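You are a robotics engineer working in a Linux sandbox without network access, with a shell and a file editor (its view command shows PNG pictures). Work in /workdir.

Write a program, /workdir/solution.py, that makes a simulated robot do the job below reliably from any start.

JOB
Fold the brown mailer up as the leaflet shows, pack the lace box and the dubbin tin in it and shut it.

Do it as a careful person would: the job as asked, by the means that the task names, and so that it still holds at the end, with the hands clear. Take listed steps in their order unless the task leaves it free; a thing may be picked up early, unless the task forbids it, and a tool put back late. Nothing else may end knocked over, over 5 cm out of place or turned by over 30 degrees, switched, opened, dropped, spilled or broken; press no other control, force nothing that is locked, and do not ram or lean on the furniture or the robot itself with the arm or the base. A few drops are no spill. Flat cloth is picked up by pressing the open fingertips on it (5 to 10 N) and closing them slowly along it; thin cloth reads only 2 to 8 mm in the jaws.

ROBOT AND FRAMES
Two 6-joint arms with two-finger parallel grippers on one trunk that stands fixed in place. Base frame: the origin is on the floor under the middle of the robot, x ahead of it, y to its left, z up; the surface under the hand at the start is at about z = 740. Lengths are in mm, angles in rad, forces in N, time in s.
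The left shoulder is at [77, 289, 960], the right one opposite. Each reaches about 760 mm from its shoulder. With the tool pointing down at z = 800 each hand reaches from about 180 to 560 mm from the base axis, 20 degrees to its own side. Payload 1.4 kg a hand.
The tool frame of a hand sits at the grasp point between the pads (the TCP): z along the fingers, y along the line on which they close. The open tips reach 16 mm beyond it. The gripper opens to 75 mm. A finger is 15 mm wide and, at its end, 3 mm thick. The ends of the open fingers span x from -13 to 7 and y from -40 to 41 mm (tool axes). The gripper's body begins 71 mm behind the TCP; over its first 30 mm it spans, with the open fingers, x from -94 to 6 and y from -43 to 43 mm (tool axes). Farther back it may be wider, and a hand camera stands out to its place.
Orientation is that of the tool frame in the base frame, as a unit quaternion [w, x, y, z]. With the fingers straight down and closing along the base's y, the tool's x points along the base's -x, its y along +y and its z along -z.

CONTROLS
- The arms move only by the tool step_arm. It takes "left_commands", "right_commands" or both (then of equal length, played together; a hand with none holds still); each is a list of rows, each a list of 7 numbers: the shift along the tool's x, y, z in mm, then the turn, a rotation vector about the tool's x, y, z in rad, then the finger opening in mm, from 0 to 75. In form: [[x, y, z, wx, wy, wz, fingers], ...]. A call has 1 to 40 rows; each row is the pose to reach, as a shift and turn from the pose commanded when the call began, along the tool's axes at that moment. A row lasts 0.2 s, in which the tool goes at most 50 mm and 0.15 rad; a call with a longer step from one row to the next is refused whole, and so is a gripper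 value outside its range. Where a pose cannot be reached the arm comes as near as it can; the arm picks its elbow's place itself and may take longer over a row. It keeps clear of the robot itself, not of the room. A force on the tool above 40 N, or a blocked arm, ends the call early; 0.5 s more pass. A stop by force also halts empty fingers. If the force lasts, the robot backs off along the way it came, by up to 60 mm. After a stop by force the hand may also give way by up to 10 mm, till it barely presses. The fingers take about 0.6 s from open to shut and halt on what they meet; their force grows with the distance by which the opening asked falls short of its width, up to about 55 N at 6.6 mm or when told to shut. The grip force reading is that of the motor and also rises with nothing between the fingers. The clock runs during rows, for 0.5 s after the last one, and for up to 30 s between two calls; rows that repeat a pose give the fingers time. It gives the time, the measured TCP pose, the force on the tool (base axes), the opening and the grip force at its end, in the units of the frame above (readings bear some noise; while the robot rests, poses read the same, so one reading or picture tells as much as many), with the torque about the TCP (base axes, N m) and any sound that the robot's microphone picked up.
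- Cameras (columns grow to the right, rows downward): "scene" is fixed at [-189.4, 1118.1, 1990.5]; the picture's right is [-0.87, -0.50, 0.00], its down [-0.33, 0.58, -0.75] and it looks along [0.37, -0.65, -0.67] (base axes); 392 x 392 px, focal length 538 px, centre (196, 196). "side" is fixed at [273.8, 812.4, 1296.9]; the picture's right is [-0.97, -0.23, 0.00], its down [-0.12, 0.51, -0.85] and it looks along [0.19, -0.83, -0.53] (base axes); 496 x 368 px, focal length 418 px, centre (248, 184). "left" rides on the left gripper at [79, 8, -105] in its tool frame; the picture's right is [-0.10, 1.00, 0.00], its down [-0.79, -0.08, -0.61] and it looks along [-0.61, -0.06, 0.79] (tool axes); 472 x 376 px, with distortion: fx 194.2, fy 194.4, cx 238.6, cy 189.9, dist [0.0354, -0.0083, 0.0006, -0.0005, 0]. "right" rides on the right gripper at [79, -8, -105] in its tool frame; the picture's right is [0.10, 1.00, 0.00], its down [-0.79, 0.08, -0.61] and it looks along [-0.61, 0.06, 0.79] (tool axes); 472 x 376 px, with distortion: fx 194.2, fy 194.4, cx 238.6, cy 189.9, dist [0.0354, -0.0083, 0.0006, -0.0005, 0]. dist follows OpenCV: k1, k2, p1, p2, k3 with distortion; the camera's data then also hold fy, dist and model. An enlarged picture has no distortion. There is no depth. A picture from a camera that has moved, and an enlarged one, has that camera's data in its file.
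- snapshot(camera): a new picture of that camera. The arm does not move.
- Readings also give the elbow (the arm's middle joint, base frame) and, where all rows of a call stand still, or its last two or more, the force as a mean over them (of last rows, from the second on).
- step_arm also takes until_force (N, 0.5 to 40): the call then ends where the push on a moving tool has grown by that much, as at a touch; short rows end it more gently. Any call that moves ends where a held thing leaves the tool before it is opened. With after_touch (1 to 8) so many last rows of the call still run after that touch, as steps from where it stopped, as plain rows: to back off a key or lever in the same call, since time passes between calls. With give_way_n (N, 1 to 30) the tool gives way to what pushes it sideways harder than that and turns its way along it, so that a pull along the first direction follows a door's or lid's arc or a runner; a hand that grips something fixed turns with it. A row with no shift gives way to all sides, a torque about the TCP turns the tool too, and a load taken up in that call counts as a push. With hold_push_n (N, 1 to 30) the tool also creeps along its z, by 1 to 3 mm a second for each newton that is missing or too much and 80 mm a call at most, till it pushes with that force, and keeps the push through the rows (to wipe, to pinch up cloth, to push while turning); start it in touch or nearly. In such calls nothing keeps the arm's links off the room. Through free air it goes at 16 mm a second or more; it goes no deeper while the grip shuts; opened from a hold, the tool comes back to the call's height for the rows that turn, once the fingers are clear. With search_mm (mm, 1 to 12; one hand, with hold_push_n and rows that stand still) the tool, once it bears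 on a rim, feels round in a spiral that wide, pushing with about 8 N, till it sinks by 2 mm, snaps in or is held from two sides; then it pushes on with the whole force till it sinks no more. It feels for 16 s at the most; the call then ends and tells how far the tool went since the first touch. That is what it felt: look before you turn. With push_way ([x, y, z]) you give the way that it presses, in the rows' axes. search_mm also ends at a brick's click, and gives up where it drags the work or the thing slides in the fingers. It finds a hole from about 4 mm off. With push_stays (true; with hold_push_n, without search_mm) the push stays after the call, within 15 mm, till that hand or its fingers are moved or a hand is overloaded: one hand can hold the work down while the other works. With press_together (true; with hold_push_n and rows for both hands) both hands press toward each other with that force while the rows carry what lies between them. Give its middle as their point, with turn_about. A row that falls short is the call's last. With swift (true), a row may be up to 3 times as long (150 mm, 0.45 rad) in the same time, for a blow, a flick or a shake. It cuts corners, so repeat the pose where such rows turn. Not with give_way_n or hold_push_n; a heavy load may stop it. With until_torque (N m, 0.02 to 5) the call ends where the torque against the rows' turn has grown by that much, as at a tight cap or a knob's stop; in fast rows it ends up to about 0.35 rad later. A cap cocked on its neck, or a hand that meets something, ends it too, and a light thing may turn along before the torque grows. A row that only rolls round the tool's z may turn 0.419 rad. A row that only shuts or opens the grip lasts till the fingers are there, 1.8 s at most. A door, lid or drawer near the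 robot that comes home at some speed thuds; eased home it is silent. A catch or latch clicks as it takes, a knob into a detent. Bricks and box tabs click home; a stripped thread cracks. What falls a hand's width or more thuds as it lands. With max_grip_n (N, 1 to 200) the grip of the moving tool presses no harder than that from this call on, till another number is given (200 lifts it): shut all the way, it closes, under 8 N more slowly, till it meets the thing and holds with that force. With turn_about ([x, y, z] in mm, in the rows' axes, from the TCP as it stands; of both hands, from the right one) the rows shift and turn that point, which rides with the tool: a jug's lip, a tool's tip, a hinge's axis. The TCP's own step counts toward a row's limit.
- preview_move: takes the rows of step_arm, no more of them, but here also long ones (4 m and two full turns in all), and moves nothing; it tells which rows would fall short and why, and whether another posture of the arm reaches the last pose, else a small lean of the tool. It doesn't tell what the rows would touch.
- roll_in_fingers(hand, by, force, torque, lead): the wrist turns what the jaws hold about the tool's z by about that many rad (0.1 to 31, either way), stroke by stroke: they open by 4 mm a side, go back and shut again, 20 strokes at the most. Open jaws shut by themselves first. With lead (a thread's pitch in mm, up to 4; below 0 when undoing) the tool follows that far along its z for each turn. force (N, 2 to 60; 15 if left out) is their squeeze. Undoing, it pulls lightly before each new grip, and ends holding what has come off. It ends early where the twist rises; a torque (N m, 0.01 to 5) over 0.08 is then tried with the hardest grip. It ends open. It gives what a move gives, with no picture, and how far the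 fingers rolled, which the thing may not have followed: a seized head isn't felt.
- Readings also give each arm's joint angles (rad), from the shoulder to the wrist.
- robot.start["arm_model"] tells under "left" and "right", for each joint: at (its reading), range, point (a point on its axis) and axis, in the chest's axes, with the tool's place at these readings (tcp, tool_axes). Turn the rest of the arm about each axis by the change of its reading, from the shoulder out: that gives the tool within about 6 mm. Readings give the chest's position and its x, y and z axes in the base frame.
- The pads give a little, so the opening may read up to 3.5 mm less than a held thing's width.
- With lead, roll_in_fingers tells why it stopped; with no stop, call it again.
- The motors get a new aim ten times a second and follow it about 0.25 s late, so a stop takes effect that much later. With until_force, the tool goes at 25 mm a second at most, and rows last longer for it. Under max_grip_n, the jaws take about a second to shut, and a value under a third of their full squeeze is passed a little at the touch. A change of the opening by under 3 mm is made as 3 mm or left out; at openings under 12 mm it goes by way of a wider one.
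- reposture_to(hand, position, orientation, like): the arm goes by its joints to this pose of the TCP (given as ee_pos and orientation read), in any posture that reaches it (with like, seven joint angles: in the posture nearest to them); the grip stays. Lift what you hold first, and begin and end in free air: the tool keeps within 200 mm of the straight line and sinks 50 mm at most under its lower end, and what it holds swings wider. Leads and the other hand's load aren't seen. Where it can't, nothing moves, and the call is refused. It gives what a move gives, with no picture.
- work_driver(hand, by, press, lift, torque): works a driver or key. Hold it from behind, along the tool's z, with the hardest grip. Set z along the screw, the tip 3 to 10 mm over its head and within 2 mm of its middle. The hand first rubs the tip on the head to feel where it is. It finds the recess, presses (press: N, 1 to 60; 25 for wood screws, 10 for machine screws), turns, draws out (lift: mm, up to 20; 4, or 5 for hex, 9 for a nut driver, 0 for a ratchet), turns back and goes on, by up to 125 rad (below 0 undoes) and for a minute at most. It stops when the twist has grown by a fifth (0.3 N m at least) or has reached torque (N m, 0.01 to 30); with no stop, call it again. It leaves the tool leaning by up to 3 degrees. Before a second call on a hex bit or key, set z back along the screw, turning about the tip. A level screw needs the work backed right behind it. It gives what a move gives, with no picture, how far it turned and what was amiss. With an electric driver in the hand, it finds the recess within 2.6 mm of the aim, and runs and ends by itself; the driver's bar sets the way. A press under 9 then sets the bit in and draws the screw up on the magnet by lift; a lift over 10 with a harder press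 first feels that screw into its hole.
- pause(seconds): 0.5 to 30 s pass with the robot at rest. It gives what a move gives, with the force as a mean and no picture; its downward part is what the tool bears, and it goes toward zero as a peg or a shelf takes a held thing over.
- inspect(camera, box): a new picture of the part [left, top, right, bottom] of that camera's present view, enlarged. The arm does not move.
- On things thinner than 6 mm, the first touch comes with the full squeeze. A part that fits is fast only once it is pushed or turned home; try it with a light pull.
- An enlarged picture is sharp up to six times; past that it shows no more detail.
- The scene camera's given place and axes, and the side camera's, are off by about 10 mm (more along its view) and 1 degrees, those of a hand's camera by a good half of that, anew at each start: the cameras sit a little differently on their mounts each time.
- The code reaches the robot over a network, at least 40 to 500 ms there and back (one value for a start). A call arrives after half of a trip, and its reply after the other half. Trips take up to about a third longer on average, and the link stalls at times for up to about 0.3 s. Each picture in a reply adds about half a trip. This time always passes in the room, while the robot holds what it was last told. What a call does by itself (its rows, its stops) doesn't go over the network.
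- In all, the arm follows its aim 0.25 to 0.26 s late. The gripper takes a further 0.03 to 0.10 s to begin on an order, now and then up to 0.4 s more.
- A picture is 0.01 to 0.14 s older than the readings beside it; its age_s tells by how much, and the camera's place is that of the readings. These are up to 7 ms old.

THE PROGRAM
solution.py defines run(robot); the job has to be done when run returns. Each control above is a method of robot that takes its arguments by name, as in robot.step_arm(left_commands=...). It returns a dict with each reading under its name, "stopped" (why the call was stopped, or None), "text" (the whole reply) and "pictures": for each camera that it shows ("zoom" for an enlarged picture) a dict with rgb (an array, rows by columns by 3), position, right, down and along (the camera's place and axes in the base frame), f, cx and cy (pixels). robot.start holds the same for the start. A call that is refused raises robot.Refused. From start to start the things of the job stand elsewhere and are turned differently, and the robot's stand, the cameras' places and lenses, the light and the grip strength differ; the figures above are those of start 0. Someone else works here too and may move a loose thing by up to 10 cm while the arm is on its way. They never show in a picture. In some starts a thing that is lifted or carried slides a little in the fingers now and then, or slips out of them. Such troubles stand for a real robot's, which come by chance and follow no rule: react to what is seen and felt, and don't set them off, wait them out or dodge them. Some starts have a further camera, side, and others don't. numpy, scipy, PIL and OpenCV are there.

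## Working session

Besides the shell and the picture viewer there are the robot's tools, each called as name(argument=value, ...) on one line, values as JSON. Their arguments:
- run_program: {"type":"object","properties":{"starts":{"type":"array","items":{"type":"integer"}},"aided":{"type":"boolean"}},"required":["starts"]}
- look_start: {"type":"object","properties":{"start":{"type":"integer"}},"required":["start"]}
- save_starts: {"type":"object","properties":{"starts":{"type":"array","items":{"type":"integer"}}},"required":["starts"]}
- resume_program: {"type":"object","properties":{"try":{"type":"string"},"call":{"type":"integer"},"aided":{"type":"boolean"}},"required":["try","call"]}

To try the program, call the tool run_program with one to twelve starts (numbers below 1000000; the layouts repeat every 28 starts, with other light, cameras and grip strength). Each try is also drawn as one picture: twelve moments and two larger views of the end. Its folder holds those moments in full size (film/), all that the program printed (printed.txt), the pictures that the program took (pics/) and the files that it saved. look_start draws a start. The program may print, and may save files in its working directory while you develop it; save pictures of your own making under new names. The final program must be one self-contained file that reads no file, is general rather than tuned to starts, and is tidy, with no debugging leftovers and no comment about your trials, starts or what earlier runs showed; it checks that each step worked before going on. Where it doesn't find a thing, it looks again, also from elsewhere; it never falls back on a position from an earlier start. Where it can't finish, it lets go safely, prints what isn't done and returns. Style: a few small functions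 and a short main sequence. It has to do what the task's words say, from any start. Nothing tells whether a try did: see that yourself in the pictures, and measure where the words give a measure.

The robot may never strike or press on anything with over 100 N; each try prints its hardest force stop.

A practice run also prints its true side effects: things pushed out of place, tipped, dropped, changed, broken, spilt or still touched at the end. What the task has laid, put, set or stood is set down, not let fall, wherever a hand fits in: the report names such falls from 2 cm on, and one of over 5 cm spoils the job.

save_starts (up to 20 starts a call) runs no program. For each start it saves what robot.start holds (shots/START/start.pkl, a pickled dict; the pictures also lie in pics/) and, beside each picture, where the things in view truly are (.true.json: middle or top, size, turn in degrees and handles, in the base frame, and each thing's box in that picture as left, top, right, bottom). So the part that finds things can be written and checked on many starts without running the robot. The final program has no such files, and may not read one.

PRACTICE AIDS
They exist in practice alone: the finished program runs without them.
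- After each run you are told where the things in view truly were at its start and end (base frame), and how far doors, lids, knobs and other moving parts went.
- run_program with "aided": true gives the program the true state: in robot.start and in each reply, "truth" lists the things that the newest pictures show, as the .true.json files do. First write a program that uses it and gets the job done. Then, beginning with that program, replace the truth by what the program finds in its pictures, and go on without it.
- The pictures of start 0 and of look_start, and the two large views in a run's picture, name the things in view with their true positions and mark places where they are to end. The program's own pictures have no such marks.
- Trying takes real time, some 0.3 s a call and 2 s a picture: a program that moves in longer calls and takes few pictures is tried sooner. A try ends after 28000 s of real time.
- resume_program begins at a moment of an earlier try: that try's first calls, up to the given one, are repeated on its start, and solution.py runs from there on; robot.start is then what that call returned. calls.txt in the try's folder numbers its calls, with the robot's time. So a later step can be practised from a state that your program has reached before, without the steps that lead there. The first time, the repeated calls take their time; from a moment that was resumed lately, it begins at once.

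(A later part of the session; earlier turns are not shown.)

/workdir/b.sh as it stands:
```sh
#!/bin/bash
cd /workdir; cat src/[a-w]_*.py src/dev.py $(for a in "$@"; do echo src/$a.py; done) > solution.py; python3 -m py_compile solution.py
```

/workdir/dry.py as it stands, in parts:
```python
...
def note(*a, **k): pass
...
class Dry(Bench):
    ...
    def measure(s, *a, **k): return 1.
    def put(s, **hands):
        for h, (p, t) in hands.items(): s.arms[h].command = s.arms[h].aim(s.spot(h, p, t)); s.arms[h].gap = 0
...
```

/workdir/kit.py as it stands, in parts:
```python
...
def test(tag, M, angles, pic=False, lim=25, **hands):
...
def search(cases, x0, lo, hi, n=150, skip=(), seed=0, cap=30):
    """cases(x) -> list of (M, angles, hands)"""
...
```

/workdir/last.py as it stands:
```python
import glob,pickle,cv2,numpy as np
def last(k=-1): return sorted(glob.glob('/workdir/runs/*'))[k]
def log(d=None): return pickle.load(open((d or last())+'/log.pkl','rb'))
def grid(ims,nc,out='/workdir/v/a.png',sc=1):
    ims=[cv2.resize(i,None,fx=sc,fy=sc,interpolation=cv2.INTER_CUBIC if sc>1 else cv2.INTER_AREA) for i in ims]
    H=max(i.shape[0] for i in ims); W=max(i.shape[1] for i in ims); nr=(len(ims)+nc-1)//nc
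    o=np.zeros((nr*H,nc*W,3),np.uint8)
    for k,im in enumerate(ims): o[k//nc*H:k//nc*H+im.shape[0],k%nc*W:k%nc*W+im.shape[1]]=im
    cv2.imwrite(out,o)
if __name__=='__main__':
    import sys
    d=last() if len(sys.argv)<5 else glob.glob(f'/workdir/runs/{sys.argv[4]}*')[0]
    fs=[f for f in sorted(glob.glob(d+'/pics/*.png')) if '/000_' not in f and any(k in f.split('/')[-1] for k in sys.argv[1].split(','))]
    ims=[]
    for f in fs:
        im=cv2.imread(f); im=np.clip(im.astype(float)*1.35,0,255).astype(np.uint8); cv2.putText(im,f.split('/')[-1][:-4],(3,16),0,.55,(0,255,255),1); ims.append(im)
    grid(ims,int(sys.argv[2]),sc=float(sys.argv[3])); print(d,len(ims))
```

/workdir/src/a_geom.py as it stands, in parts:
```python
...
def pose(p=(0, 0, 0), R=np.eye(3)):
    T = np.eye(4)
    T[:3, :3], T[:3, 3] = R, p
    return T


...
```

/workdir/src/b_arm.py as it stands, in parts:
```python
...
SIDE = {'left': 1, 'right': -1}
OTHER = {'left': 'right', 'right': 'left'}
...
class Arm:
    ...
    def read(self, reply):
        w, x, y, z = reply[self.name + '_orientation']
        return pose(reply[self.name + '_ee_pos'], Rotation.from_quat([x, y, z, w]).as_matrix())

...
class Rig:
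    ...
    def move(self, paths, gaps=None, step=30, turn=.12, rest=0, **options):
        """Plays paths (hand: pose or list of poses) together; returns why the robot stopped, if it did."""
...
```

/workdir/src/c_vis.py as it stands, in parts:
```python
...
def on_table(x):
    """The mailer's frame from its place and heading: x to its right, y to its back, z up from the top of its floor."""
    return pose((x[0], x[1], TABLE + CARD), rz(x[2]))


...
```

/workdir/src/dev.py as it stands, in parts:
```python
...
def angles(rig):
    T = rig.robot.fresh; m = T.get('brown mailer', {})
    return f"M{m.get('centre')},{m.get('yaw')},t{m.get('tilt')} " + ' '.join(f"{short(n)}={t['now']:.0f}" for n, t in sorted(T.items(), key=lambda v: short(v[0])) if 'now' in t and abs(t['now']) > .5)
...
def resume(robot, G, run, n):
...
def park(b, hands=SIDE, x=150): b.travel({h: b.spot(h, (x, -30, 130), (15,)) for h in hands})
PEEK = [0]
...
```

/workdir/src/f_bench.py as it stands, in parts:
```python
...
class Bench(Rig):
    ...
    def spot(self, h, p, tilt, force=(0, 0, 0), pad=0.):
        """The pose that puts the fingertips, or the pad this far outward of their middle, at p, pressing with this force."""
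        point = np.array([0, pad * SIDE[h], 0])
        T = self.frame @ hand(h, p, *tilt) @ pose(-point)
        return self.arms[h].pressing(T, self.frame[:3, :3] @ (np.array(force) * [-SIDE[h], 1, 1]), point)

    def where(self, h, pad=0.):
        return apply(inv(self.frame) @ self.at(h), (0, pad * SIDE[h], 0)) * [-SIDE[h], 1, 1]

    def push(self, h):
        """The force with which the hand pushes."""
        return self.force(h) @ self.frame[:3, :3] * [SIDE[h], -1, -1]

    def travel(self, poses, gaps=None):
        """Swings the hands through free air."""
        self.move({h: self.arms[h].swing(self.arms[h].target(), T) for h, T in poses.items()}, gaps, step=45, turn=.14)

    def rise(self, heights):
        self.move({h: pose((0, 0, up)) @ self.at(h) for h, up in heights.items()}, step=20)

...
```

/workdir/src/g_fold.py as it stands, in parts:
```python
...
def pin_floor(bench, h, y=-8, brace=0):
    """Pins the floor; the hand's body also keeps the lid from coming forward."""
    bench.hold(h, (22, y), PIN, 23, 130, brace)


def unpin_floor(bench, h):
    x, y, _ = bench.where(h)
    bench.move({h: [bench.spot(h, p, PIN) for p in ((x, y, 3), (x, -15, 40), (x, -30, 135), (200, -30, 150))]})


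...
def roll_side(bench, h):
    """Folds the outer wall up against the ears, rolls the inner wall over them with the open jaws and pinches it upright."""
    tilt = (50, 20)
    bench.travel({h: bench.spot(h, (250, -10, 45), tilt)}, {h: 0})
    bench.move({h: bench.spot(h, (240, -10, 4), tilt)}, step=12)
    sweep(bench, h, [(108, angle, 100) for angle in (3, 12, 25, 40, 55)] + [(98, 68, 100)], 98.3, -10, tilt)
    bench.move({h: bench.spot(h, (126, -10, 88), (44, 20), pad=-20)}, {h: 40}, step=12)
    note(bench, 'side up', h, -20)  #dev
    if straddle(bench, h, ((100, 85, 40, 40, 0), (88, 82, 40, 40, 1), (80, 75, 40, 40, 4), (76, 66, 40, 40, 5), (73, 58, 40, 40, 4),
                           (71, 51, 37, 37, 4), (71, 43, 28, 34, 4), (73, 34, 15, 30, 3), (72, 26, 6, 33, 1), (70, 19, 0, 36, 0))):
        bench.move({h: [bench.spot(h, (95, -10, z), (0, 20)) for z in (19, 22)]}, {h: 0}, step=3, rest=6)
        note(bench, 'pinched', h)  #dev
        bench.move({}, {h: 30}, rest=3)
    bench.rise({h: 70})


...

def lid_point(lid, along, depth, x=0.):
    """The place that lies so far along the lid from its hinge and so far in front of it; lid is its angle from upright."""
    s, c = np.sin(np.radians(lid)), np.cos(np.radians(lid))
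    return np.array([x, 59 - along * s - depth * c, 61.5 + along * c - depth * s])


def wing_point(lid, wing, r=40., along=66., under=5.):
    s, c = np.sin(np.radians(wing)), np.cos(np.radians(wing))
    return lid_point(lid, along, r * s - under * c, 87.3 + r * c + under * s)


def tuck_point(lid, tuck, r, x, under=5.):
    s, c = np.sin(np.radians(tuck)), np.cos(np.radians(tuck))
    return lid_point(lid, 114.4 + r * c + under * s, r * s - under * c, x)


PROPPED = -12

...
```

resume_program(try="052_start0", call=347, aided=true)

```text
start 0: the program ran to its end; ended at 563 s after 36 calls; force stops 0; side effects: mailer is still touched; picture: runs/053_start0/film.png
truly, at the start (base frame, mm): brown mailer middle [411.0, -49.0, 741.0], turned -98.0 degrees; lace box middle [647.0, -268.0, 748.0], turned -96.0 degrees; brown mailer inside top [415.0, -50.0, 743.0], turned -98.0 degrees; dubbin tin middle [428.0, 370.0, 749.0], turned 167.0 degrees; brown mailer left front ear middle [340.0, 84.0, 741.0], turned to -0.0 degrees (shut 90.0, open 0.0); brown mailer left wall top middle [435.0, 114.0, 741.0], turned to 0.0 degrees (shut 90.0, open 0.0); brown mailer left outer wall middle [430.0, 80.0, 741.0], turned to -0.0 degrees (shut 90.0, open 0.0); brown mailer left inner wall middle [440.0, 148.0, 741.0], turned to 0.0 degrees (shut 90.0, open 0.0); brown mailer front wall middle [322.0, -36.0, 741.0], turned to 0.0 degrees (shut 90.0, open 0.0); brown mailer left back ear middle [517.0, 58.0, 741.0], turned to 0.0 degrees (shut 90.0, open 0.0); brown mailer back wall middle [501.0, -62.0, 741.0], turned to -0.0 degrees (shut 90.0, open 0.0); brown mailer right front ear middle [305.0, -156.0, 741.0], turned to -0.0 degrees (shut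 90.0, open 0.0); brown mailer right inner wall middle [382.0, -246.0, 741.0], turned to 0.0 degrees (shut 90.0, open 0.0); brown mailer left lid wing middle [605.0, 34.0, 741.0], turned to 0.0 degrees (shut 90.0, open 0.0); brown mailer right outer wall middle [392.0, -178.0, 741.0], turned to -0.0 degrees (shut 90.0, open 0.0); brown mailer right wall top middle [387.0, -212.0, 741.0], turned to 0.0 degrees (shut 90.0, open 0.0)
truly, at the end (base frame, mm): brown mailer middle [386.0, -17.0, 741.0], turned -91.0 degrees; lace box middle [647.0, -268.0, 748.0], turned -96.0 degrees; brown mailer inside top [390.0, -17.0, 743.0], turned -91.0 degrees; dubbin tin middle [428.0, 370.0, 749.0], turned 167.0 degrees; brown mailer front wall middle [327.0, -16.0, 773.0], turned to 90.5 degrees (shut 90.0, open 0.0); brown mailer right inner wall middle [384.0, -108.0, 773.0], turned to 84.7 degrees (shut 90.0, open 0.0); brown mailer back wall middle [445.0, -18.0, 773.0], turned to 89.3 degrees (shut 90.0, open 0.0); brown mailer right outer wall middle [384.0, -115.0, 773.0], turned to 89.6 degrees (shut 90.0, open 0.0); brown mailer right wall top middle [384.0, -112.0, 804.0], turned to 94.6 degrees (shut 90.0, open 0.0); brown mailer left wall top middle [387.0, 78.0, 804.0], turned to 94.7 degrees (shut 90.0, open 0.0); brown mailer left lid wing middle [474.0, 92.0, 856.0], turned to 0.1 degrees (shut 90.0, open 0.0); brown mailer left inner wall middle [387.0, 74.0, 773.0], turned to 84.6 degrees (shut 90.0, open 0.0); brown mailer left outer wall middle [387.0, 82.0, 773.0], turned to 89.6 degrees (shut 90.0, open 0.0); brown mailer left front ear middle [354.0, 79.0, 771.0], turned to 89.5 degrees (shut 90.0, open 0.0); brown mailer left back ear middle [420.0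, 78.0, 772.0], turned to 89.5 degrees (shut 90.0, open 0.0); brown mailer lid middle [473.0, -18.0, 855.0], turned to -27.6 degrees (shut 90.0, open 0.0)
truly, parts that move: brown mailer left front ear turns from 90 (shut) to 0 (open) degrees: -0 at the start, -0 to 90 on the way, 89.5 at the end; brown mailer left wall top turns from 90 (shut) to 0 (open) degrees: 0 at the start, -1.2 to 98.8 on the way, 94.7 at the end; brown mailer left outer wall turns from 90 (shut) to 0 (open) degrees: -0 at the start, -0 to 90.4 on the way, 89.6 at the end; brown mailer left inner wall turns from 90 (shut) to 0 (open) degrees: 0 at the start, -0.5 to 109.6 on the way, 84.6 at the end; brown mailer front wall turns from 90 (shut) to 0 (open) degrees: 0 at the start, 0 to 90.5 on the way, 90.5 at the end; brown mailer left back ear turns from 90 (shut) to 0 (open) degrees: 0 at the start, 0 to 90.1 on the way, 89.5 at the end; brown mailer back wall turns from 90 (shut) to 0 (open) degrees: -0 at the start, -0 to 89.3 on the way, 89.3 at the end; brown mailer right front ear turns from 90 (shut) to 0 (open) degrees: -0 at the start, -0 to -0 on the way, -0 at the end
w=90 rwt=95
grip 35 #351 [ 95.9 -10.1  17.9] F [  1.6  -0.3 -22.2] g9 M[386.0, -19.0, 741.0],-91.0,t0 bw=87 fw=90 l=-28 lbe=90 lfe=90 liw=108 low=90 lwt=72 riw=85 row=90 rwt=95
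34.1 8.6
grip 25 #353 [ 96.  -10.   18.3] F [  1.1  -0.2 -20.6] g9 M[386.0, -19.0, 741.0],-91.0,t0 bw=87 fw=90 l=-28 lbe=90 lfe=90 liw=107 low=90 lwt=73 riw=85 row=90 rwt=95
27.8 8.8
  # 354 heard: click, click
grip 18 #355 [ 95.9 -10.2  16.8] F [ -0.4  -0.1 -19.1] g9 M[386.0, -19.0, 741.0],-91.0,t0 bw=89 fw=90 l=-28 lbe=90 lfe=90 liw=99 low=90 lwt=81 riw=85 row=90 rwt=95
17.8 9.0
grip 12 #357 [ 96.5 -10.2  14.8] F [  1.   -1.3 -13.6] g9 M[386.0, -19.0, 741.0],-91.0,t0 bw=89 fw=90 l=-28 lbe=90 lfe=90 liw=99 low=90 lwt=81 riw=85 row=90 rwt=95
12.0 9.2
opened #360 [ 96.9 -10.1  14.1] F [ 1.  -0.1 -0.2] g30 M[386.0, -19.0, 741.0],-91.0,t0 bw=89 fw=90 l=-28 lbe=90 lfe=90 liw=98 low=90 lwt=81 riw=85 row=90 rwt=95
press 0 #364 [77.   0.2 61.7] F [-0.4 -0.1 -1.1] g0 M[386.0, -19.0, 741.0],-91.0,t0 bw=89 fw=90 l=-28 lbe=90 lfe=90 liw=98 low=90 lwt=81 riw=85 row=90 rwt=95
press 4 #366 [79.5 -2.7 55.7] F [ 1.4 -0.1 -1. ] g0 M[386.0, -19.0, 741.0],-91.0,t0 bw=89 fw=90 l=-28 lbe=90 lfe=90 liw=98 low=90 lwt=81 riw=85 row=90 rwt=95
press 8 #368 [79.5 -1.4 56.1] F [ 1.1 -0.8 -5.1] g0 M[386.0, -19.0, 741.0],-91.0,t0 bw=89 fw=90 l=-28 lbe=90 lfe=90 liw=98 low=90 lwt=81 riw=85 row=90 rwt=95
press 12 #370 [79.3 -0.9 56.2] F [-0.2 -1.7 -8.9] g0 M[386.0, -19.0, 741.0],-91.0,t0 bw=89 fw=90 l=-28 lbe=90 lfe=90 liw=98 low=90 lwt=81 riw=85 row=90 rwt=95
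press 16 #372 [79.  -1.4 56.2] F [  1.   -0.9 -11.2] g0 M[386.0, -19.0, 741.0],-91.0,t0 bw=89 fw=90 l=-28 lbe=90 lfe=90 liw=96 low=90 lwt=83 riw=85 row=90 rwt=95
press 20 #374 [79.2 -1.1 55.5] F [  2.3  -2.5 -14.7] g0 M[386.0, -19.0, 741.0],-91.0,t0 bw=89 fw=90 l=-28 lbe=90 lfe=90 liw=89 low=90 lwt=92 riw=85 row=90 rwt=95
press 24 #376 [79.7 -2.  54.6] F [  3.1  -1.8 -16.4] g0 M[386.0, -19.0, 741.0],-91.0,t0 bw=89 fw=90 l=-28 lbe=90 lfe=90 liw=86 low=90 lwt=94 riw=85 row=90 rwt=95
press 28 #378 [79.9 -3.6 53.4] F [  3.6  -1.5 -19.4] g0 M[386.0, -19.0, 741.0],-91.0,t0 bw=89 fw=90 l=-28 lbe=90 lfe=90 liw=86 low=90 lwt=95 riw=85 row=90 rwt=95
press 32 #380 [79.4 -2.9 54.6] F [  4.7  -2.6 -23.5] g0 M[386.0, -19.0, 741.0],-91.0,t0 bw=89 fw=90 l=-28 lbe=90 lfe=90 liw=86 low=90 lwt=95 riw=85 row=90 rwt=95
press 36 #382 [80.  -3.4 51.9] F [  5.2  -3.6 -24.1] g0 M[386.0, -19.0, 741.0],-91.0,t0 bw=89 fw=90 l=-28 lbe=90 lfe=90 liw=85 low=90 lwt=95 riw=85 row=90 rwt=95
```

```bash
cd /workdir
python3 - <<'E'
s=open('src/g_fold.py').read()
a=s.index("        bench.move({h: [bench.spot(h, (95, -10, z), (0, 20)) for z in (19, 22)]}")
b=s.index("def lid_point")
s=s[:a]+'''        seat_tabs(bench, h)
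    bench.rise({h: 70})


def seat_tabs(bench, h):
    """Pinches the rolled wall upright, then eases the grip while pushing down, so that the pads stroke its tabs into their slots."""
    tilt, clicks = (0, 20), bench.clicks
    bench.move({h: [bench.spot(h, (95, -10, z), tilt) for z in (19, 22)]}, {h: 0}, step=3, rest=6)
    note(bench, 'pinched', h)  #dev
    for grip in (200, 26, 19, 13):
        bench.move({h: bench.spot(h, (95, -10, 21), tilt, (0, 0, -22))}, step=3, rest=3, max_grip_n=grip)
        note(bench, f'grip {grip}', h)  #dev
        if bench.clicks >= clicks + 2:
            break
    bench.move({h: bench.spot(h, bench.where(h), tilt)}, step=5)
    bench.move({}, {h: 30}, rest=3, max_grip_n=200)


def press_home(bench, h, clicks):
    """Presses on the rolled wall's top until it is level and so many clicks have been heard."""
    tilt = (50, 12)
    bench.move({h: bench.spot(h, (76, 0, 82), tilt)}, {h: 0})
    for n in (0, 10, 20, 25, 29, 33, 37):
        bench.move({h: bench.spot(h, (76, 0, 61), tilt, (n / 5, 0, -n))}, step=3, rest=1)
        note(bench, f'press {n}', h)  #dev
        if -bench.push(h)[2] > (15 if bench.clicks >= clicks else 28):
            break
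    bench.move({h: [bench.spot(h, p, tilt) for p in ((76, 0, 64), (76, 0, 80), (150, 0, 120))]}, step=12)


'''+s[b:]
a=s.index("PROPPED = -12")
s=s[:a]+'''PROPPED = -27


def crease_wing(bench, h):
    """Folds a wing of the lid square, while the lid leans on the hand that pins the floor."""
    tilt = (55, 5)
    bench.travel({h: bench.spot(h, (200, 135, 135), tilt)}, {h: 0})
    bench.move({h: bench.spot(h, (128, 135, 118), tilt)}, step=14)
    for wing in (0, 30, 60, 80, 95):
        bench.move({h: bench.spot(h, wing_point(PROPPED, wing, 34), tilt)}, step=10, rest=6 * (wing > 90))
        note(bench, f'wing {wing}', h)  #dev
    bench.move({h: [bench.spot(h, p, tilt) for p in (wing_point(PROPPED, 65, 36), (150, 70, 135), (200, 40, 160))]}, step=14)
    note(bench, 'wing off', h)  #dev


def crease_tuck(bench, h):
    """Folds the tuck square, while the lid leans on the hand that pins the floor."""
    tilt = (55, 20)
    bench.travel({h: bench.spot(h, (200, 100, 220), tilt)}, {h: 0})
    bench.move({h: [bench.spot(h, p, tilt) for p in ((130, 165, 200), (55, 165, 190))]}, step=16)
    for tuck in (5, 35, 60, 80, 100):
        bench.move({h: bench.spot(h, tuck_point(PROPPED, tuck, 35, 55), tilt)}, step=10, rest=6 * (tuck > 90))
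        note(bench, f'tuck {tuck}', h)  #dev
    bench.move({h: [bench.spot(h, p, tilt) for p in (tuck_point(PROPPED, 55, 40, 55), (90, 115, 230), (200, 60, 220))]}, step=14)
    note(bench, 'tuck off', h)  #dev


def wings_in(bench):
    """Both hands squeeze the wings in and lower the lid by them, till the side walls hold them."""
    tilt, lid = (55, 8), bench.angles['lid']

    def both(points, step):
        bench.move({h: [bench.spot(h, p, tilt) for p in points] for h in SIDE}, step=step)

    bench.travel({h: bench.spot(h, lid_point(lid, 78, 30, 170), tilt) for h in SIDE}, {h: 0 for h in SIDE})
    both([lid_point(lid, 78, depth, x) for depth, x in ((24, 125), (28, 105), (31, 87))], 8)
    note(bench, 'squeezed', L)  #dev
    for part in np.array_split(np.linspace(lid, 58, 13)[1:], 4):
        both([lid_point(angle, 78, 31, 87) for angle in part], 7)
        note(bench, f'lid {part[-1]:.0f}', L)  #dev
    both([lid_point(58, 78, 31, x) for x in (87, 110, 170)], 10)
    note(bench, 'let go', L)  #dev


def tuck_in(bench, h):
    """The open jaws straddle the lid's front crease: one finger folds the tuck under, the other lowers the lid.
    The other hand stands behind the back wall and keeps the mailer from sliding."""
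    o, stop, gap = OTHER[h], (40, -12, 90), 46

    def jaws(lid, tuck, r=36):
        return bench.spot(h, tuck_point(lid, tuck, r, 8), (8, max(lid - 27, 15), 90), pad=gap / 2)

    bench.travel({o: bench.spot(o, (10, 100, 150), stop), h: jaws(25, 30)}, {o: 0, h: gap})
    bench.move({o: [bench.spot(o, p, stop) for p in ((0, 85, 50), (0, 65, 38))]}, step=15)
    for lid, tuck in ((38, 35), (42, 55), (43, 75), (44, 95), (45, 116), (53, 116), (60, 115), (67, 113)):
        bench.move({h: jaws(lid, tuck)}, step=7)
        note(bench, f'jaws {lid} {tuck}', h, gap / 2)  #dev
    bench.move({h: bench.spot(h, lid_point(69, 88, -3, 8), (8, 12, 90), pad=-gap / 2)}, step=7)
    note(bench, 'turned', h, -gap / 2)  #dev
    bench.move({h: bench.spot(h, lid_point(71, 90, -3, 8), (8, 12, 90), pad=-37.5)}, {h: 75}, step=5)
    for lid, n in ((80, 0), (90, 3), (90, 12)):
        bench.move({h: bench.spot(h, lid_point(lid, 92, -3, 8), (8, 12, 90), (0, 0, -n), -37.5)}, step=5, rest=3)
        note(bench, f'press {lid} {n}', h, -37.5)  #dev
    bench.move({h: [bench.spot(h, (8, -33, z), (8, 12, 90), pad=-37.5) for z in (66, 150)],
                o: [bench.spot(o, p, stop) for p in ((0, 85, 50), (60, 85, 150))]}, step=12)
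    note(bench, 'off', h)  #dev
'''
open('src/g_fold.py','w').write(s)
E
cat > t.py <<'E'
exec(open('/workdir/dry.py').read())
def seen(b,hands,doubt,near): b.angles.update({k:12 for k in doubt})
BOX = dict(back=89, front=90, **{f'{h} {e}':90 for h in SIDE for e in ('front ear','back ear','outer','top','inner')})
for soft,x,y in ((0,385,0),):
    b = Dry(on_table([x,y,-90]),soft); b.put(left=((200, -30, 130), (15,)), right=((200, -30, 130), (15,)))
    b.sets = [dict(BOX, lid=-27, tuck=12)]; b.lim=8; b.skip=('ear',); b.on=False
    pin_floor(b,R,0); b.on=True; crease_wing(b,L); b.sets[0]['left wing']=55; unpin_floor(b,R); b.on=False; pin_floor(b,L,0); b.on=True; crease_wing(b,R); b.sets[0]['right wing']=55
    b.sets.append(dict(b.sets[0],tuck=100)); crease_tuck(b,R); b.sets=b.sets[:1]; b.sets[0].update(tuck=55,lid=-25); unpin_floor(b,L)
    b.angles['lid']=-25; b.sets=[dict(BOX, lid=l, tuck=55, **{'left wing':98,'right wing':98}) for l in (-25,15,58)]
    wings_in(b); b.sets=[dict(BOX, lid=l, tuck=t, **{'left wing':90,'right wing':90}) for l,t in ((67,113),)]
    print(b.spot(R,(0,0,0),(8,20,90),pad=20)[:3,3]-b.M[:3,3])
    tuck_in(b,R)
E
python3 t.py
```

```text
crease_wing:211 n5 m0.59 lfinger-left wing=-1@3s0
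crease_wing:211 n2 m0.59 lfinger-left wing=-1@1s0
crease_wing:211 n2 m0.60 lfinger-left wing=2@0s0
crease_wing:211 n2 m0.60 lfinger-left wing=8@0s0
unpin_floor:96 n13 m0.80 rfinger-lid=5@0s0
crease_wing:211 n5 m0.59 rfinger-right wing=-1@3s0
crease_wing:211 n2 m0.59 rfinger-right wing=-1@1s0
crease_wing:211 n2 m0.60 rfinger-right wing=2@0s0
crease_wing:211 n2 m0.60 rfinger-right wing=8@0s0
crease_tuck:223 n4 m0.78 rfinger-tuck=-1@3s0
crease_tuck:223 n2 m0.79 rfinger-tuck=-1@0s0
crease_tuck:223 n2 m0.79 rfinger-tuck=7@0s0
crease_tuck:223 n8 m0.80 rfinger-tuck=2@1s1
unpin_floor:96 n13 m0.80 lfinger-lid=4@0s0 lbody-left wing=7@0s0 lbody-lid=8@0s0
both:234 n6 m0.64 lfinger-lid=7@3s1 rfinger-lid=7@3s1 lfinger-left wing=8@3s1 rfinger-right wing=8@3s1
both:234 n6 m0.65 lfinger-lid=8@5s2 rfinger-lid=8@5s2 lfinger-left wing=8@5s2 rfinger-right wing=8@5s2
both:234 n6 m0.65 rfinger-lid=8@0s2 lfinger-lid=8@0s2 lfinger-left wing=8@0s2 rfinger-right wing=8@0s2
[-18.8   0.9  -6.8]Traceback (most recent call last):
  File "/workdir/t.py", line 12, in <module>
    tuck_in(b,R)
    ~~~~~~~^^^^^
  File "/workdir/src/g_fold.py", line 254, in tuck_in
    bench.travel({o: bench.spot(o, (10, 100, 150), stop), h: jaws(25, 30)}, {o: 0, h: gap})
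    ~~~~~~~~~~~~^^^^^^^^^^^^^^^^^^^^^^^^^^^^^^^^^^^^^^^^^^^^^^^^^^^^^^^^^^^^^^^^^^^^^^^^^^^
  File "/workdir/src/f_bench.py", line 30, in travel
    self.move({h: self.arms[h].swing(self.arms[h].target(), T) for h, T in poses.items()}, gaps, step=45, turn=.14)
    ~~~~~~~~~^^^^^^^^^^^^^^^^^^^^^^^^^^^^^^^^^^^^^^^^^^^^^^^^^^^^^^^^^^^^^^^^^^^^^^^^^^^^^^^^^^^^^^^^^^^^^^^^^^^^^^
  File "/workdir/src/b_arm.py", line 147, in move
    rows[h] = [arm.aim(T) for T in path] or [arm.command]
               ~~~~~~~^^^
  File "/workdir/src/b_arm.py", line 95, in aim
    raise Failed(f'the {self.name} hand cannot reach {np.round(T[:3, 3])} {np.round(q, 2)}')
Failed: the left hand cannot reach [485.  10. 893.] [ 0.4  1.1  0.5  1.4  0.8 -1.2]
```

```bash
cd /workdir; cat > t2.py <<'E'
exec(open('/workdir/kit.py').read())
BOX = dict(back=89, front=90, **{f'{h} {e}':90 for h in SIDE for e in ('front ear','back ear','outer','top','inner','wing')})
def cases(v):
    x,lean,tip,roll,pl,pr=v; out=[]
    for bx,(lid,tuck) in ((405,(30,55)),(370,(45,116)),(370,(67,113)),(405,(67,113))):
        M=on_table([bx,0,-90])
        out.append((M,dict(BOX,lid=lid,tuck=tuck),dict(left=((x,67,42),(lean,tip,roll),0), right=(tuck_point(lid,tuck,36,-x),(pl,max(lid-27,15),pr),46,(0,23,0)))))
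    out.append((on_table([405,0,-90]),dict(BOX,lid=30,tuck=55),dict(left=((x+60,85,110),(lean,tip,roll),0))))
    return out
for seed in (0,1):
    v=search(cases,(10,45,0,45,10,90),(-10,25,-10,0,0,90),(40,55,15,100,20,90),n=120,skip=('lfinger-back','rfinger-tuck','rfinger-lid','lfinger-lid','rfinger-front','ear'),seed=seed,cap=35)
    for c in cases(v): test('',c[0],c[1],lim=40,**c[2])
E
python3 t2.py
```

```text
[24. 38. -7. 30.  5. 90.] 24 reach
 l0.46 r0.43 lfinger-back=-0 lfinger-lid=1 rfinger-tuck=14 lfinger-left wing=24 lbody-lid=25 Lwrist-Rbody=26
 l0.76 r0.75 lfinger-back=-0 lfinger-lid=1 rfinger-lid=9 rfinger-tuck=14 lfinger-left wing=24 lfinger-left top=29
 l0.76 r0.94 lfinger-back=-0 lfinger-lid=1 rfinger-lid=9 rfinger-tuck=14 rfinger-front=17 lfinger-left wing=24
 l0.46 r0.98 lfinger-back=-0 lfinger-lid=1 rfinger-lid=9 rfinger-tuck=14 rfinger-front=17 lfinger-left wing=24
 l0.24 
[ 30.  47. -10.  37.  12.  90.] 21 lfinger-left wing
 l0.48 r0.58 lfinger-back=0 lfinger-lid=1 rfinger-tuck=13 lfinger-left wing=21 lbody-lid=22 lbody-left wing=25
 l0.71 r0.89 lfinger-back=0 lfinger-lid=1 rfinger-lid=8 rfinger-tuck=14 lfinger-left wing=22 lfinger-left back ear=25
 l0.71 r0.99 lfinger-back=0 lfinger-lid=1 rfinger-lid=8 rfinger-tuck=13 rfinger-front=16 lfinger-left wing=22
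 l0.48 r1.03 lfinger-back=0 lfinger-lid=1 rfinger-lid=8 rfinger-tuck=13 rfinger-front=16 lfinger-left wing=22
 l0.22 
```

```bash
cd /workdir; python3 - <<'E'
s=open('src/g_fold.py').read()
a=s.index("    o, stop, gap = OTHER[h]")
s=s[:a]+'''    o, stop, gap = OTHER[h], (42, -3, 35), 46

    def jaws(lid, tuck):
        return bench.spot(h, tuck_point(lid, tuck, 36, -12), (8, max(lid - 27, 15), 90), pad=-gap / 2)

    def on_lid(lid, gap, newtons=0):
        return bench.spot(h, lid_point(lid, 90, -3, -12), (8, 12, 90), (0, 0, -newtons), gap / 2)

    bench.travel({o: bench.spot(o, (150, 80, 100), stop), h: pose((0, 0, 25)) @ jaws(30, 35)}, {o: 0, h: gap})
    bench.move({o: [bench.spot(o, p, stop) for p in ((110, 92, 60), (22, 85, 42), (22, 69, 42))]}, step=15)
    for lid, tuck in ((38, 35), (42, 55), (43, 75), (44, 95), (45, 116), (53, 116), (60, 115), (67, 113)):
        bench.move({h: jaws(lid, tuck)}, step=7)
        note(bench, f'jaws {lid} {tuck}', h, -gap / 2)  #dev
    bench.move({h: on_lid(69, gap)}, step=7)
    note(bench, 'turned', h, gap / 2)  #dev
    bench.move({h: on_lid(71, 75)}, {h: 75}, step=5)
    for lid, n in ((80, 0), (90, 3), (90, 12)):
        bench.move({h: on_lid(lid, 75, n)}, step=5, rest=3)
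        note(bench, f'press {lid} {n}', h, 37.5)  #dev
    bench.move({h: [on_lid(89, 75), pose((0, 0, 90)) @ on_lid(89, 75)], o: [bench.spot(o, p, stop) for p in ((22, 85, 42), (110, 90, 70), (150, 60, 120))]}, step=12)
    note(bench, 'off', h)  #dev
'''
open('src/g_fold.py','w').write(s)
E
python3 t.py | tail -22
cat > src/x12.py <<'E'
BOX = dict(back=89, front=90, **{f'{h} {e}': 90 for h in SIDE for e in ('front ear', 'back ear', 'outer', 'top', 'inner')})
def main(robot, G):
    b, M = resume(robot, G, '053', 383); b.angles.update(BOX)
    b.measure((L,), {}, 260)
    crease_wing(b, L); b.angles['left wing'] = 52
    unpin_floor(b, R); seen(b, (L, R), {'lid': 6, 'left wing': 11})
    pin_floor(b, L, 0); note(b, 'pinned', L)
    crease_wing(b, R); crease_tuck(b, R); b.angles.update({'right wing': 52, 'tuck': 52})
    unpin_floor(b, L); park(b, x=200); seen(b, (L, R), {'lid': 6, 'left wing': 11, 'right wing': 11, 'tuck': 11})
    PEEK[0] = 170
    wings_in(b); b.angles.update({'right wing': 88, 'left wing': 88, 'lid': 45}); park(b, x=200); seen(b, (L, R), {'lid': 11, 'tuck': 5})
    tuck_in(b, R); park(b, x=200); robot.pause(seconds=20); note(b, 'end')
E
./b.sh x12
```

```text
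crease_wing:211 n2 m0.60 lfinger-left wing=8@0s0
unpin_floor:96 n13 m0.80 rfinger-lid=5@0s0
crease_wing:211 n5 m0.59 rfinger-right wing=-1@3s0
crease_wing:211 n2 m0.59 rfinger-right wing=-1@1s0
crease_wing:211 n2 m0.60 rfinger-right wing=2@0s0
crease_wing:211 n2 m0.60 rfinger-right wing=8@0s0
crease_tuck:223 n4 m0.78 rfinger-tuck=-1@3s0
crease_tuck:223 n2 m0.79 rfinger-tuck=-1@0s0
crease_tuck:223 n2 m0.79 rfinger-tuck=7@0s0
crease_tuck:223 n8 m0.80 rfinger-tuck=2@1s1
unpin_floor:96 n13 m0.80 lfinger-lid=4@0s0 lbody-left wing=7@0s0 lbody-lid=8@0s0
both:234 n6 m0.64 lfinger-lid=7@3s1 rfinger-lid=7@3s1 lfinger-left wing=8@3s1 rfinger-right wing=8@3s1
both:234 n6 m0.65 lfinger-lid=8@5s2 rfinger-lid=8@5s2 lfinger-left wing=8@5s2 rfinger-right wing=8@5s2
both:234 n6 m0.65 rfinger-lid=8@0s2 lfinger-lid=8@0s2 lfinger-left wing=8@0s2 rfinger-right wing=8@0s2
[-18.8   0.9  -6.8]
tuck_in:258 n13 m0.57 lfinger-back=-0@12s0 lfinger-lid=-0@12s0
tuck_in:260 n2 m0.92 rfinger-tuck=5@1s0 rfinger-lid=5@1s0
tuck_in:264 n4 m0.83 rfinger-lid=5@3s0
tuck_in:266 n6 m0.88 rfinger-lid=-1@2s0 rfinger-tuck=7@2s0
tuck_in:266 n7 m0.92 rfinger-lid=-1@0s0 rfinger-tuck=2@3s0
tuck_in:266 n4 m0.96 rfinger-lid=-1@0s0 rfinger-tuck=2@0s0
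tuck_in:268 n16 m0.53 rfinger-lid=-1@1s0 rfinger-tuck=3@0s0 lfinger-back=8@0s0 lfinger-lid=8@0s0
```

resume_program(try="053_start0", call=383, aided=true)

```text
start 0: the program ran to its end; ended at 705 s after 108 calls; force stops 0; side effects: none; picture: runs/054_start0/film.png
truly, at the start (base frame, mm): brown mailer middle [411.0, -49.0, 741.0], turned -98.0 degrees; lace box middle [647.0, -268.0, 748.0], turned -96.0 degrees; brown mailer inside top [415.0, -50.0, 743.0], turned -98.0 degrees; dubbin tin middle [428.0, 370.0, 749.0], turned 167.0 degrees; brown mailer left front ear middle [340.0, 84.0, 741.0], turned to -0.0 degrees (shut 90.0, open 0.0); brown mailer left wall top middle [435.0, 114.0, 741.0], turned to 0.0 degrees (shut 90.0, open 0.0); brown mailer left outer wall middle [430.0, 80.0, 741.0], turned to -0.0 degrees (shut 90.0, open 0.0); brown mailer left inner wall middle [440.0, 148.0, 741.0], turned to 0.0 degrees (shut 90.0, open 0.0); brown mailer front wall middle [322.0, -36.0, 741.0], turned to 0.0 degrees (shut 90.0, open 0.0); brown mailer left back ear middle [517.0, 58.0, 741.0], turned to 0.0 degrees (shut 90.0, open 0.0); brown mailer back wall middle [501.0, -62.0, 741.0], turned to -0.0 degrees (shut 90.0, open 0.0); brown mailer right front ear middle [305.0, -156.0, 741.0], turned to -0.0 degrees (shut 90.0, open 0.0); brown mailer right inner wall middle [382.0, -246.0, 741.0], turned to 0.0 degrees (shut 90.0, open 0.0); brown mailer left lid wing middle [605.0, 34.0, 741.0], turned to 0.0 degrees (shut 90.0, open 0.0); brown mailer right outer wall middle [392.0, -178.0, 741.0], turned to -0.0 degrees (shut 90.0, open 0.0); brown mailer right wall top middle [387.0, -212.0, 741.0], turned to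 0.0 degrees (shut 90.0, open 0.0)
truly, at the end (base frame, mm): brown mailer middle [365.0, -58.0, 741.0], turned -84.0 degrees; lace box middle [647.0, -268.0, 748.0], turned -96.0 degrees; brown mailer inside top [369.0, -57.0, 743.0], turned -84.0 degrees; dubbin tin middle [428.0, 370.0, 749.0], turned 167.0 degrees; brown mailer right lid wing middle [444.0, -155.0, 864.0], turned to 39.6 degrees (shut 90.0, open 0.0); brown mailer right wall top middle [374.0, -152.0, 804.0], turned to 94.6 degrees (shut 90.0, open 0.0); brown mailer right outer wall middle [374.0, -156.0, 773.0], turned to 89.6 degrees (shut 90.0, open 0.0); brown mailer right front ear middle [342.0, -155.0, 771.0], turned to 89.5 degrees (shut 90.0, open 0.0); brown mailer right inner wall middle [374.0, -148.0, 773.0], turned to 84.7 degrees (shut 90.0, open 0.0); brown mailer right back ear middle [406.0, -149.0, 772.0], turned to 89.5 degrees (shut 90.0, open 0.0); brown mailer left lid wing middle [423.0, 54.0, 864.0], turned to 39.4 degrees (shut 90.0, open 0.0); brown mailer left wall top middle [355.0, 37.0, 804.0], turned to 94.7 degrees (shut 90.0, open 0.0); brown mailer left outer wall middle [355.0, 41.0, 773.0], turned to 89.6 degrees (shut 90.0, open 0.0); brown mailer lid middle [447.0, -49.0, 857.0], turned to -24.4 degrees (shut 90.0, open 0.0); brown mailer left inner wall middle [356.0, 33.0, 773.0], turned to 84.6 degrees (shut 90.0, open 0.0); brown mailer front wall middle [306.0, -63.0, 773.0], turned to 90.5 degrees (shut 90.0, open 0.0)
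truly, parts that move: brown mailer left front ear turns from 90 (shut) to 0 (open) degrees: -0 at the start, -0 to 89.6 on the way, 89.5 at the end; brown mailer left wall top turns from 90 (shut) to 0 (open) degrees: 0 at the start, 0 to 94.9 on the way, 94.7 at the end; brown mailer left outer wall turns from 90 (shut) to 0 (open) degrees: -0 at the start, -0 to 90.1 on the way, 89.6 at the end; brown mailer left inner wall turns from 90 (shut) to 0 (open) degrees: 0 at the start, 0 to 109.6 on the way, 84.6 at the end; brown mailer front wall turns from 90 (shut) to 0 (open) degrees: 0 at the start, 0 to 90.5 on the way, 90.5 at the end; brown mailer left back ear turns from 90 (shut) to 0 (open) degrees: 0 at the start, 0 to 89.5 on the way, 89.5 at the end; brown mailer back wall turns from 90 (shut) to 0 (open) degrees: -0 at the start, -0 to 90.2 on the way, 90.2 at the end; brown mailer right front ear turns from 90 (shut) to 0 (open) degrees: -0 at the start, -0 to 89.5 on the way, 89.5 at the end
90, 'lt': 90, 'lw': 88, 'rw': 88} 0.5s | true M[391.0, -13.0, 741.0],-88.0,t0 fw=90 l=-26 liw=85 llw=39 low=90 lwt=95 rbe=90 rfe=90 riw=85 rlw=40 row=90 rwt=95
jaws 38 35 #463 [ -8.2 -43.6 170.4] F [ 1.5 -1.8 -0.1] g46 M[365.0, -57.0, 741.0],-85.0,t0 bw=90 fw=90 l=-24 liw=85 llw=40 low=90 lwt=95 rbe=90 riw=85 rlw=40 rwt=95 tf=15
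jaws 42 55 #465 [ -9.3 -54.3 149.9] F [ 1.5 -1.7 -0.5] g46 M[365.0, -57.0, 741.0],-85.0,t0 bw=90 fw=90 l=-24 liw=85 llw=39 low=90 lwt=95 rbe=90 riw=85 rlw=40 rwt=95 tf=15
jaws 43 75 #467 [ -9.1 -53.6 137.5] F [-0.8 -0.1 -0.4] g46 M[365.0, -57.0, 741.0],-85.0,t0 bw=90 fw=90 l=-24 liw=85 llw=39 low=90 lwt=95 rbe=90 riw=85 rlw=40 rwt=95 tf=15
jaws 44 95 #469 [-10.4 -48.1 124.5] F [ 0.2  1.  -0.2] g46 M[365.0, -57.0, 741.0],-85.0,t0 bw=90 fw=90 l=-24 liw=85 llw=39 low=90 lwt=95 rbe=90 riw=85 rlw=40 rwt=95 tf=15
jaws 45 116 #471 [ -9.2 -40.4 114.1] F [-1.1  1.2  0.3] g46 M[365.0, -57.0, 741.0],-85.0,t0 bw=90 fw=90 l=-24 liw=85 llw=39 low=90 lwt=95 rbe=90 riw=85 rlw=40 rwt=95 tf=15
jaws 53 116 #473 [-10.7 -44.1  99.9] F [-0.4 -1.  -1.2] g46 M[365.0, -57.0, 741.0],-84.0,t0 bw=90 fw=90 l=-24 liw=85 llw=39 low=90 lwt=95 rfe=90 riw=85 rlw=40 rwt=95 tf=15
jaws 60 115 #475 [-12.1 -48.6  85.9] F [ 1.1 -0.8 -0.3] g46 M[365.0, -57.0, 741.0],-84.0,t0 bw=90 fw=90 l=-24 liw=85 llw=39 low=90 lwt=95 rbe=90 riw=85 row=90 rwt=95 tf=15
jaws 67 113 #477 [-12.2 -51.6  75.2] F [ 0.7  0.3 -0.8] g46 M[365.0, -57.0, 741.0],-84.0,t0 bw=90 fw=90 l=-24 liw=85 llw=39 low=90 lwt=95 rfe=90 riw=85 row=90 rwt=95 tf=15
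turned #479 [ -9.2 -23.4 101.4] F [-0.8  1.3 -0.9] g46 M[365.0, -57.0, 741.0],-84.0,t0 bw=90 fw=90 l=-24 liw=85 llw=39 low=90 lwt=95 rfe=90 riw=85 row=90 rwt=95 tf=15
press 80 0 #482 [-12.  -29.7  85.4] F [ 0.5  0.6 -0.8] g74 M[365.0, -57.0, 741.0],-84.0,t0 bw=90 fw=90 l=-24 liw=85 llw=39 low=90 lwt=95 rfe=90 riw=85 row=90 rwt=95 tf=15
press 90 3 #484 [ -8.7 -34.2  64.9] F [-1.1  0.8 -0.6] g74 M[365.0, -57.0, 741.0],-84.0,t0 bw=90 fw=90 l=-24 liw=85 llw=39 low=90 lwt=95 rfe=90 riw=85 row=90 rwt=95 tf=15
press 90 12 #486 [ -6.3 -43.8  55.1] F [ 0.2  0.8 -0.4] g74 M[365.0, -57.0, 741.0],-84.0,t0 bw=90 fw=90 l=-24 liw=85 llw=39 low=90 lwt=95 rfe=90 riw=85 row=90 rwt=95 tf=15
off #488 [-10.8 -68.2 149. ] F [ 0.3 -0.4  1.2] g74 M[365.0, -58.0, 741.0],-84.0,t0 bw=90 fw=90 l=-24 liw=85 llw=39 low=90 lwt=95 rfe=90 riw=85 rlw=40 rwt=95 tf=15
end #491 M[365.0, -58.0, 741.0],-84.0,t0 fw=90 l=-24 liw=85 llw=39 low=90 lwt=95 rbe=90 rfe=90 riw=85 rlw=40 row=90 rwt=95
```

```bash
cd /workdir; sed -e 's/ l[bf]e=[0-9]*//g; s/ r[bf]e=[0-9]*//g; s/ [lr]iw=[0-9]*//g; s/ [lr]ow=[0-9]*//g; s/ [lr]wt=[0-9]*//g; s/{.*rt.: 90/{/' runs/054_start0/printed.txt | cut -c1-220 | head -32; python3 last.py zoom 4 .75
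```

```text
wing 0 #388 [122.7  95.3 116.5] F [-1.6 -3.9 -0. ] g0 M[386.0, -17.0, 741.0],-91.0,t0 bw=90 fw=90 l=-24 llw=7 rlw=1 tf=10
wing 30 #390 [120.7  82.  122.3] F [ 0.6 -3.5  2.1] g0 M[386.0, -17.0, 741.0],-91.0,t0 bw=90 fw=90 l=-23 llw=22 tf=10
wing 60 #392 [113.9  71.4 127. ] F [-3.2 -3.3  0.1] g0 M[386.0, -17.0, 741.0],-91.0,t0 bw=90 fw=90 l=-23 llw=40 tf=10
wing 80 #394 [101.5  62.5 130.2] F [-2.  -2.  -0.3] g0 M[386.0, -17.0, 741.0],-91.0,t0 bw=90 fw=90 l=-23 llw=62 tf=10
wing 95 #396 [ 92.4  59.7 131.8] F [-1.2 -1.9 -0. ] g0 M[386.0, -17.0, 741.0],-91.0,t0 bw=90 fw=90 l=-23 llw=77 tf=10
wing off #398 [200.3  39.5 157.9] F [0.3 0.8 0.4] g0 M[386.0, -17.0, 741.0],-91.0,t0 bw=90 fw=90 l=-26 llw=39
  seen #401 [383.2 -10.6] -90.0 s=0.8 {, 'li': 90, 'lo': 90, 'lt': 90, 'lw': 65} 0.6s | true M[386.0, -17.0, 742.0],-91.0,t0 l=-26 llw=39 rlw=1 tf=10
pinned #411 [19.9  0.2  3.7] F [ -1.5  -1.3 -22.5] g0 M[386.0, -17.0, 741.0],-91.0,t0 bw=90 fw=90 l=-26 llw=39 rlw=1
wing 0 #415 [124.8  97.7 118.8] F [-1.8 -2.6 -0.2] g0 M[386.0, -17.0, 741.0],-91.0,t0 bw=90 fw=90 l=-26 rlw=9
wing 30 #417 [122.1  83.9 124.2] F [ 0.4 -4.2  0.4] g0 M[386.0, -17.0, 741.0],-91.0,t0 bw=90 fw=90 l=-25 rlw=24
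wing 60 #419 [114.7  72.7 128.9] F [-2.5 -4.  -0.2] g0 M[386.0, -17.0, 741.0],-91.0,t0 bw=90 fw=90 l=-25 rlw=43
wing 80 #421 [104.2  64.9 132.5] F [-2.4 -2.1  0.2] g0 M[386.0, -17.0, 741.0],-91.0,t0 bw=90 fw=90 l=-25 rlw=63 tf=10
wing 95 #423 [ 94.   60.9 133.1] F [-1.3 -2.2  1.3] g0 M[386.0, -17.0, 741.0],-91.0,t0 bw=90 fw=90 l=-25 rlw=79 tf=10
wing off #425 [204.2  40.4 158. ] F [ 1.2  0.2 -0.2] g0 M[386.0, -17.0, 741.0],-91.0,t0 bw=90 fw=90 l=-26 llw=39 rlw=40
tuck 5 #429 [ 61.5 132.7 196.2] F [-0.2 -3.1  0.6] g0 M[386.0, -17.0, 741.0],-91.0,t0 bw=90 fw=90 l=-24 llw=39 rlw=40 tf=17
tuck 35 #431 [ 61.7 117.2 201.4] F [-0.3 -3.1  0.3] g0 M[386.0, -17.0, 741.0],-91.0,t0 bw=88 fw=90 l=-18 llw=39 rlw=40 tf=20
tuck 60 #433 [ 61.6 107.  203.4] F [-2.  -4.3 -2.3] g0 M[386.0, -17.0, 741.0],-91.0,t0 bw=87 fw=90 l=-13 llw=39 rlw=40 tf=26
tuck 80 #435 [ 61.1 102.2 204.3] F [-3.8 -4.3 -6.1] g0 M[386.0, -17.0, 741.0],-91.0,t0 bw=87 fw=90 l=-12 llw=39 rlw=40 tf=30
tuck 100 #437 [ 61.3 101.9 200.3] F [-4.4 -5.1 -8.1] g0 M[386.0, -17.0, 741.0],-91.0,t0 bw=87 fw=90 l=-12 rlw=40 tf=34
tuck off #439 [205.7  62.2 215.8] F [ 0.8 -0.5 -0.2] g0 M[386.0, -17.0, 741.0],-91.0,t0 bw=89 fw=90 l=-23 llw=39 rlw=40 tf=15
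  seen #443 [382.8  -6.7] -89.7 s=0.8 {, 'li': 90, 'lo': 90, 'lt': 90, 'lw': 38, 'rw': 38} 0.8s | true M[386.0, -17.0, 741.0],-91.0,t0 fw=90 l=-23 llw=39 rlw=40
squeezed #446 [ 86.6  57.5 146. ] F [ 1.  -1.1  0.7] g0 M[391.0, -13.0, 741.0],-88.0,t0 l=-26 llw=39 rlw=40 tf=15
lid -2 #448 [ 88.   29.4 139.5] F [-1.1 -2.3  0.3] g0 M[391.0, -13.0, 741.0],-88.0,t0 l=-26 llw=39 rlw=40 tf=15
lid 18 #450 [ 87.1   3.2 125.2] F [-0.3 -1.2  0.2] g0 M[391.0, -13.0, 741.0],-88.0,t0 l=-26 llw=39 rlw=40
lid 38 #452 [ 87.6 -16.  104.6] F [-0.3  0.6 -0.2] g0 M[391.0, -13.0, 741.0],-88.0,t0 fw=90 llw=39 rlw=40
lid 58 #454 [ 86.7 -25.4  77.1] F [-0.8  0.3  0.7] g0 M[391.0, -13.0, 741.0],-88.0,t0 fw=90 llw=39 rlw=40
let go #456 [170.3 -24.6  76.1] F [-0.   1.2 -1.3] g0 M[391.0, -13.0, 741.0],-88.0,t0 fw=90 llw=39 rlw=40
  seen #459 [386.1  -3.7] -86.8 s=0.7 {, 'li': 90, 'lo': 90, 'lt': 90, 'lw': 88, 'rw': 88} 0.5s | true M[391.0, -13.0, 741.0],-88.0,t0 fw=90 l=-26 llw=39 rlw=40
jaws 38 35 #463 [ -8.2 -43.6 170.4] F [ 1.5 -1.8 -0.1] g46 M[365.0, -57.0, 741.0],-85.0,t0 bw=90 fw=90 l=-24 llw=40 rlw=40 tf=15
jaws 42 55 #465 [ -9.3 -54.3 149.9] F [ 1.5 -1.7 -0.5] g46 M[365.0, -57.0, 741.0],-85.0,t0 bw=90 fw=90 l=-24 llw=39 rlw=40 tf=15
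jaws 43 75 #467 [ -9.1 -53.6 137.5] F [-0.8 -0.1 -0.4] g46 M[365.0, -57.0, 741.0],-85.0,t0 bw=90 fw=90 l=-24 llw=39 rlw=40 tf=15
jaws 44 95 #469 [-10.4 -48.1 124.5] F [ 0.2  1.  -0.2] g46 M[365.0, -57.0, 741.0],-85.0,t0 bw=90 fw=90 l=-24 llw=39 rlw=40 tf=15
/workdir/runs/054_start0 20
```

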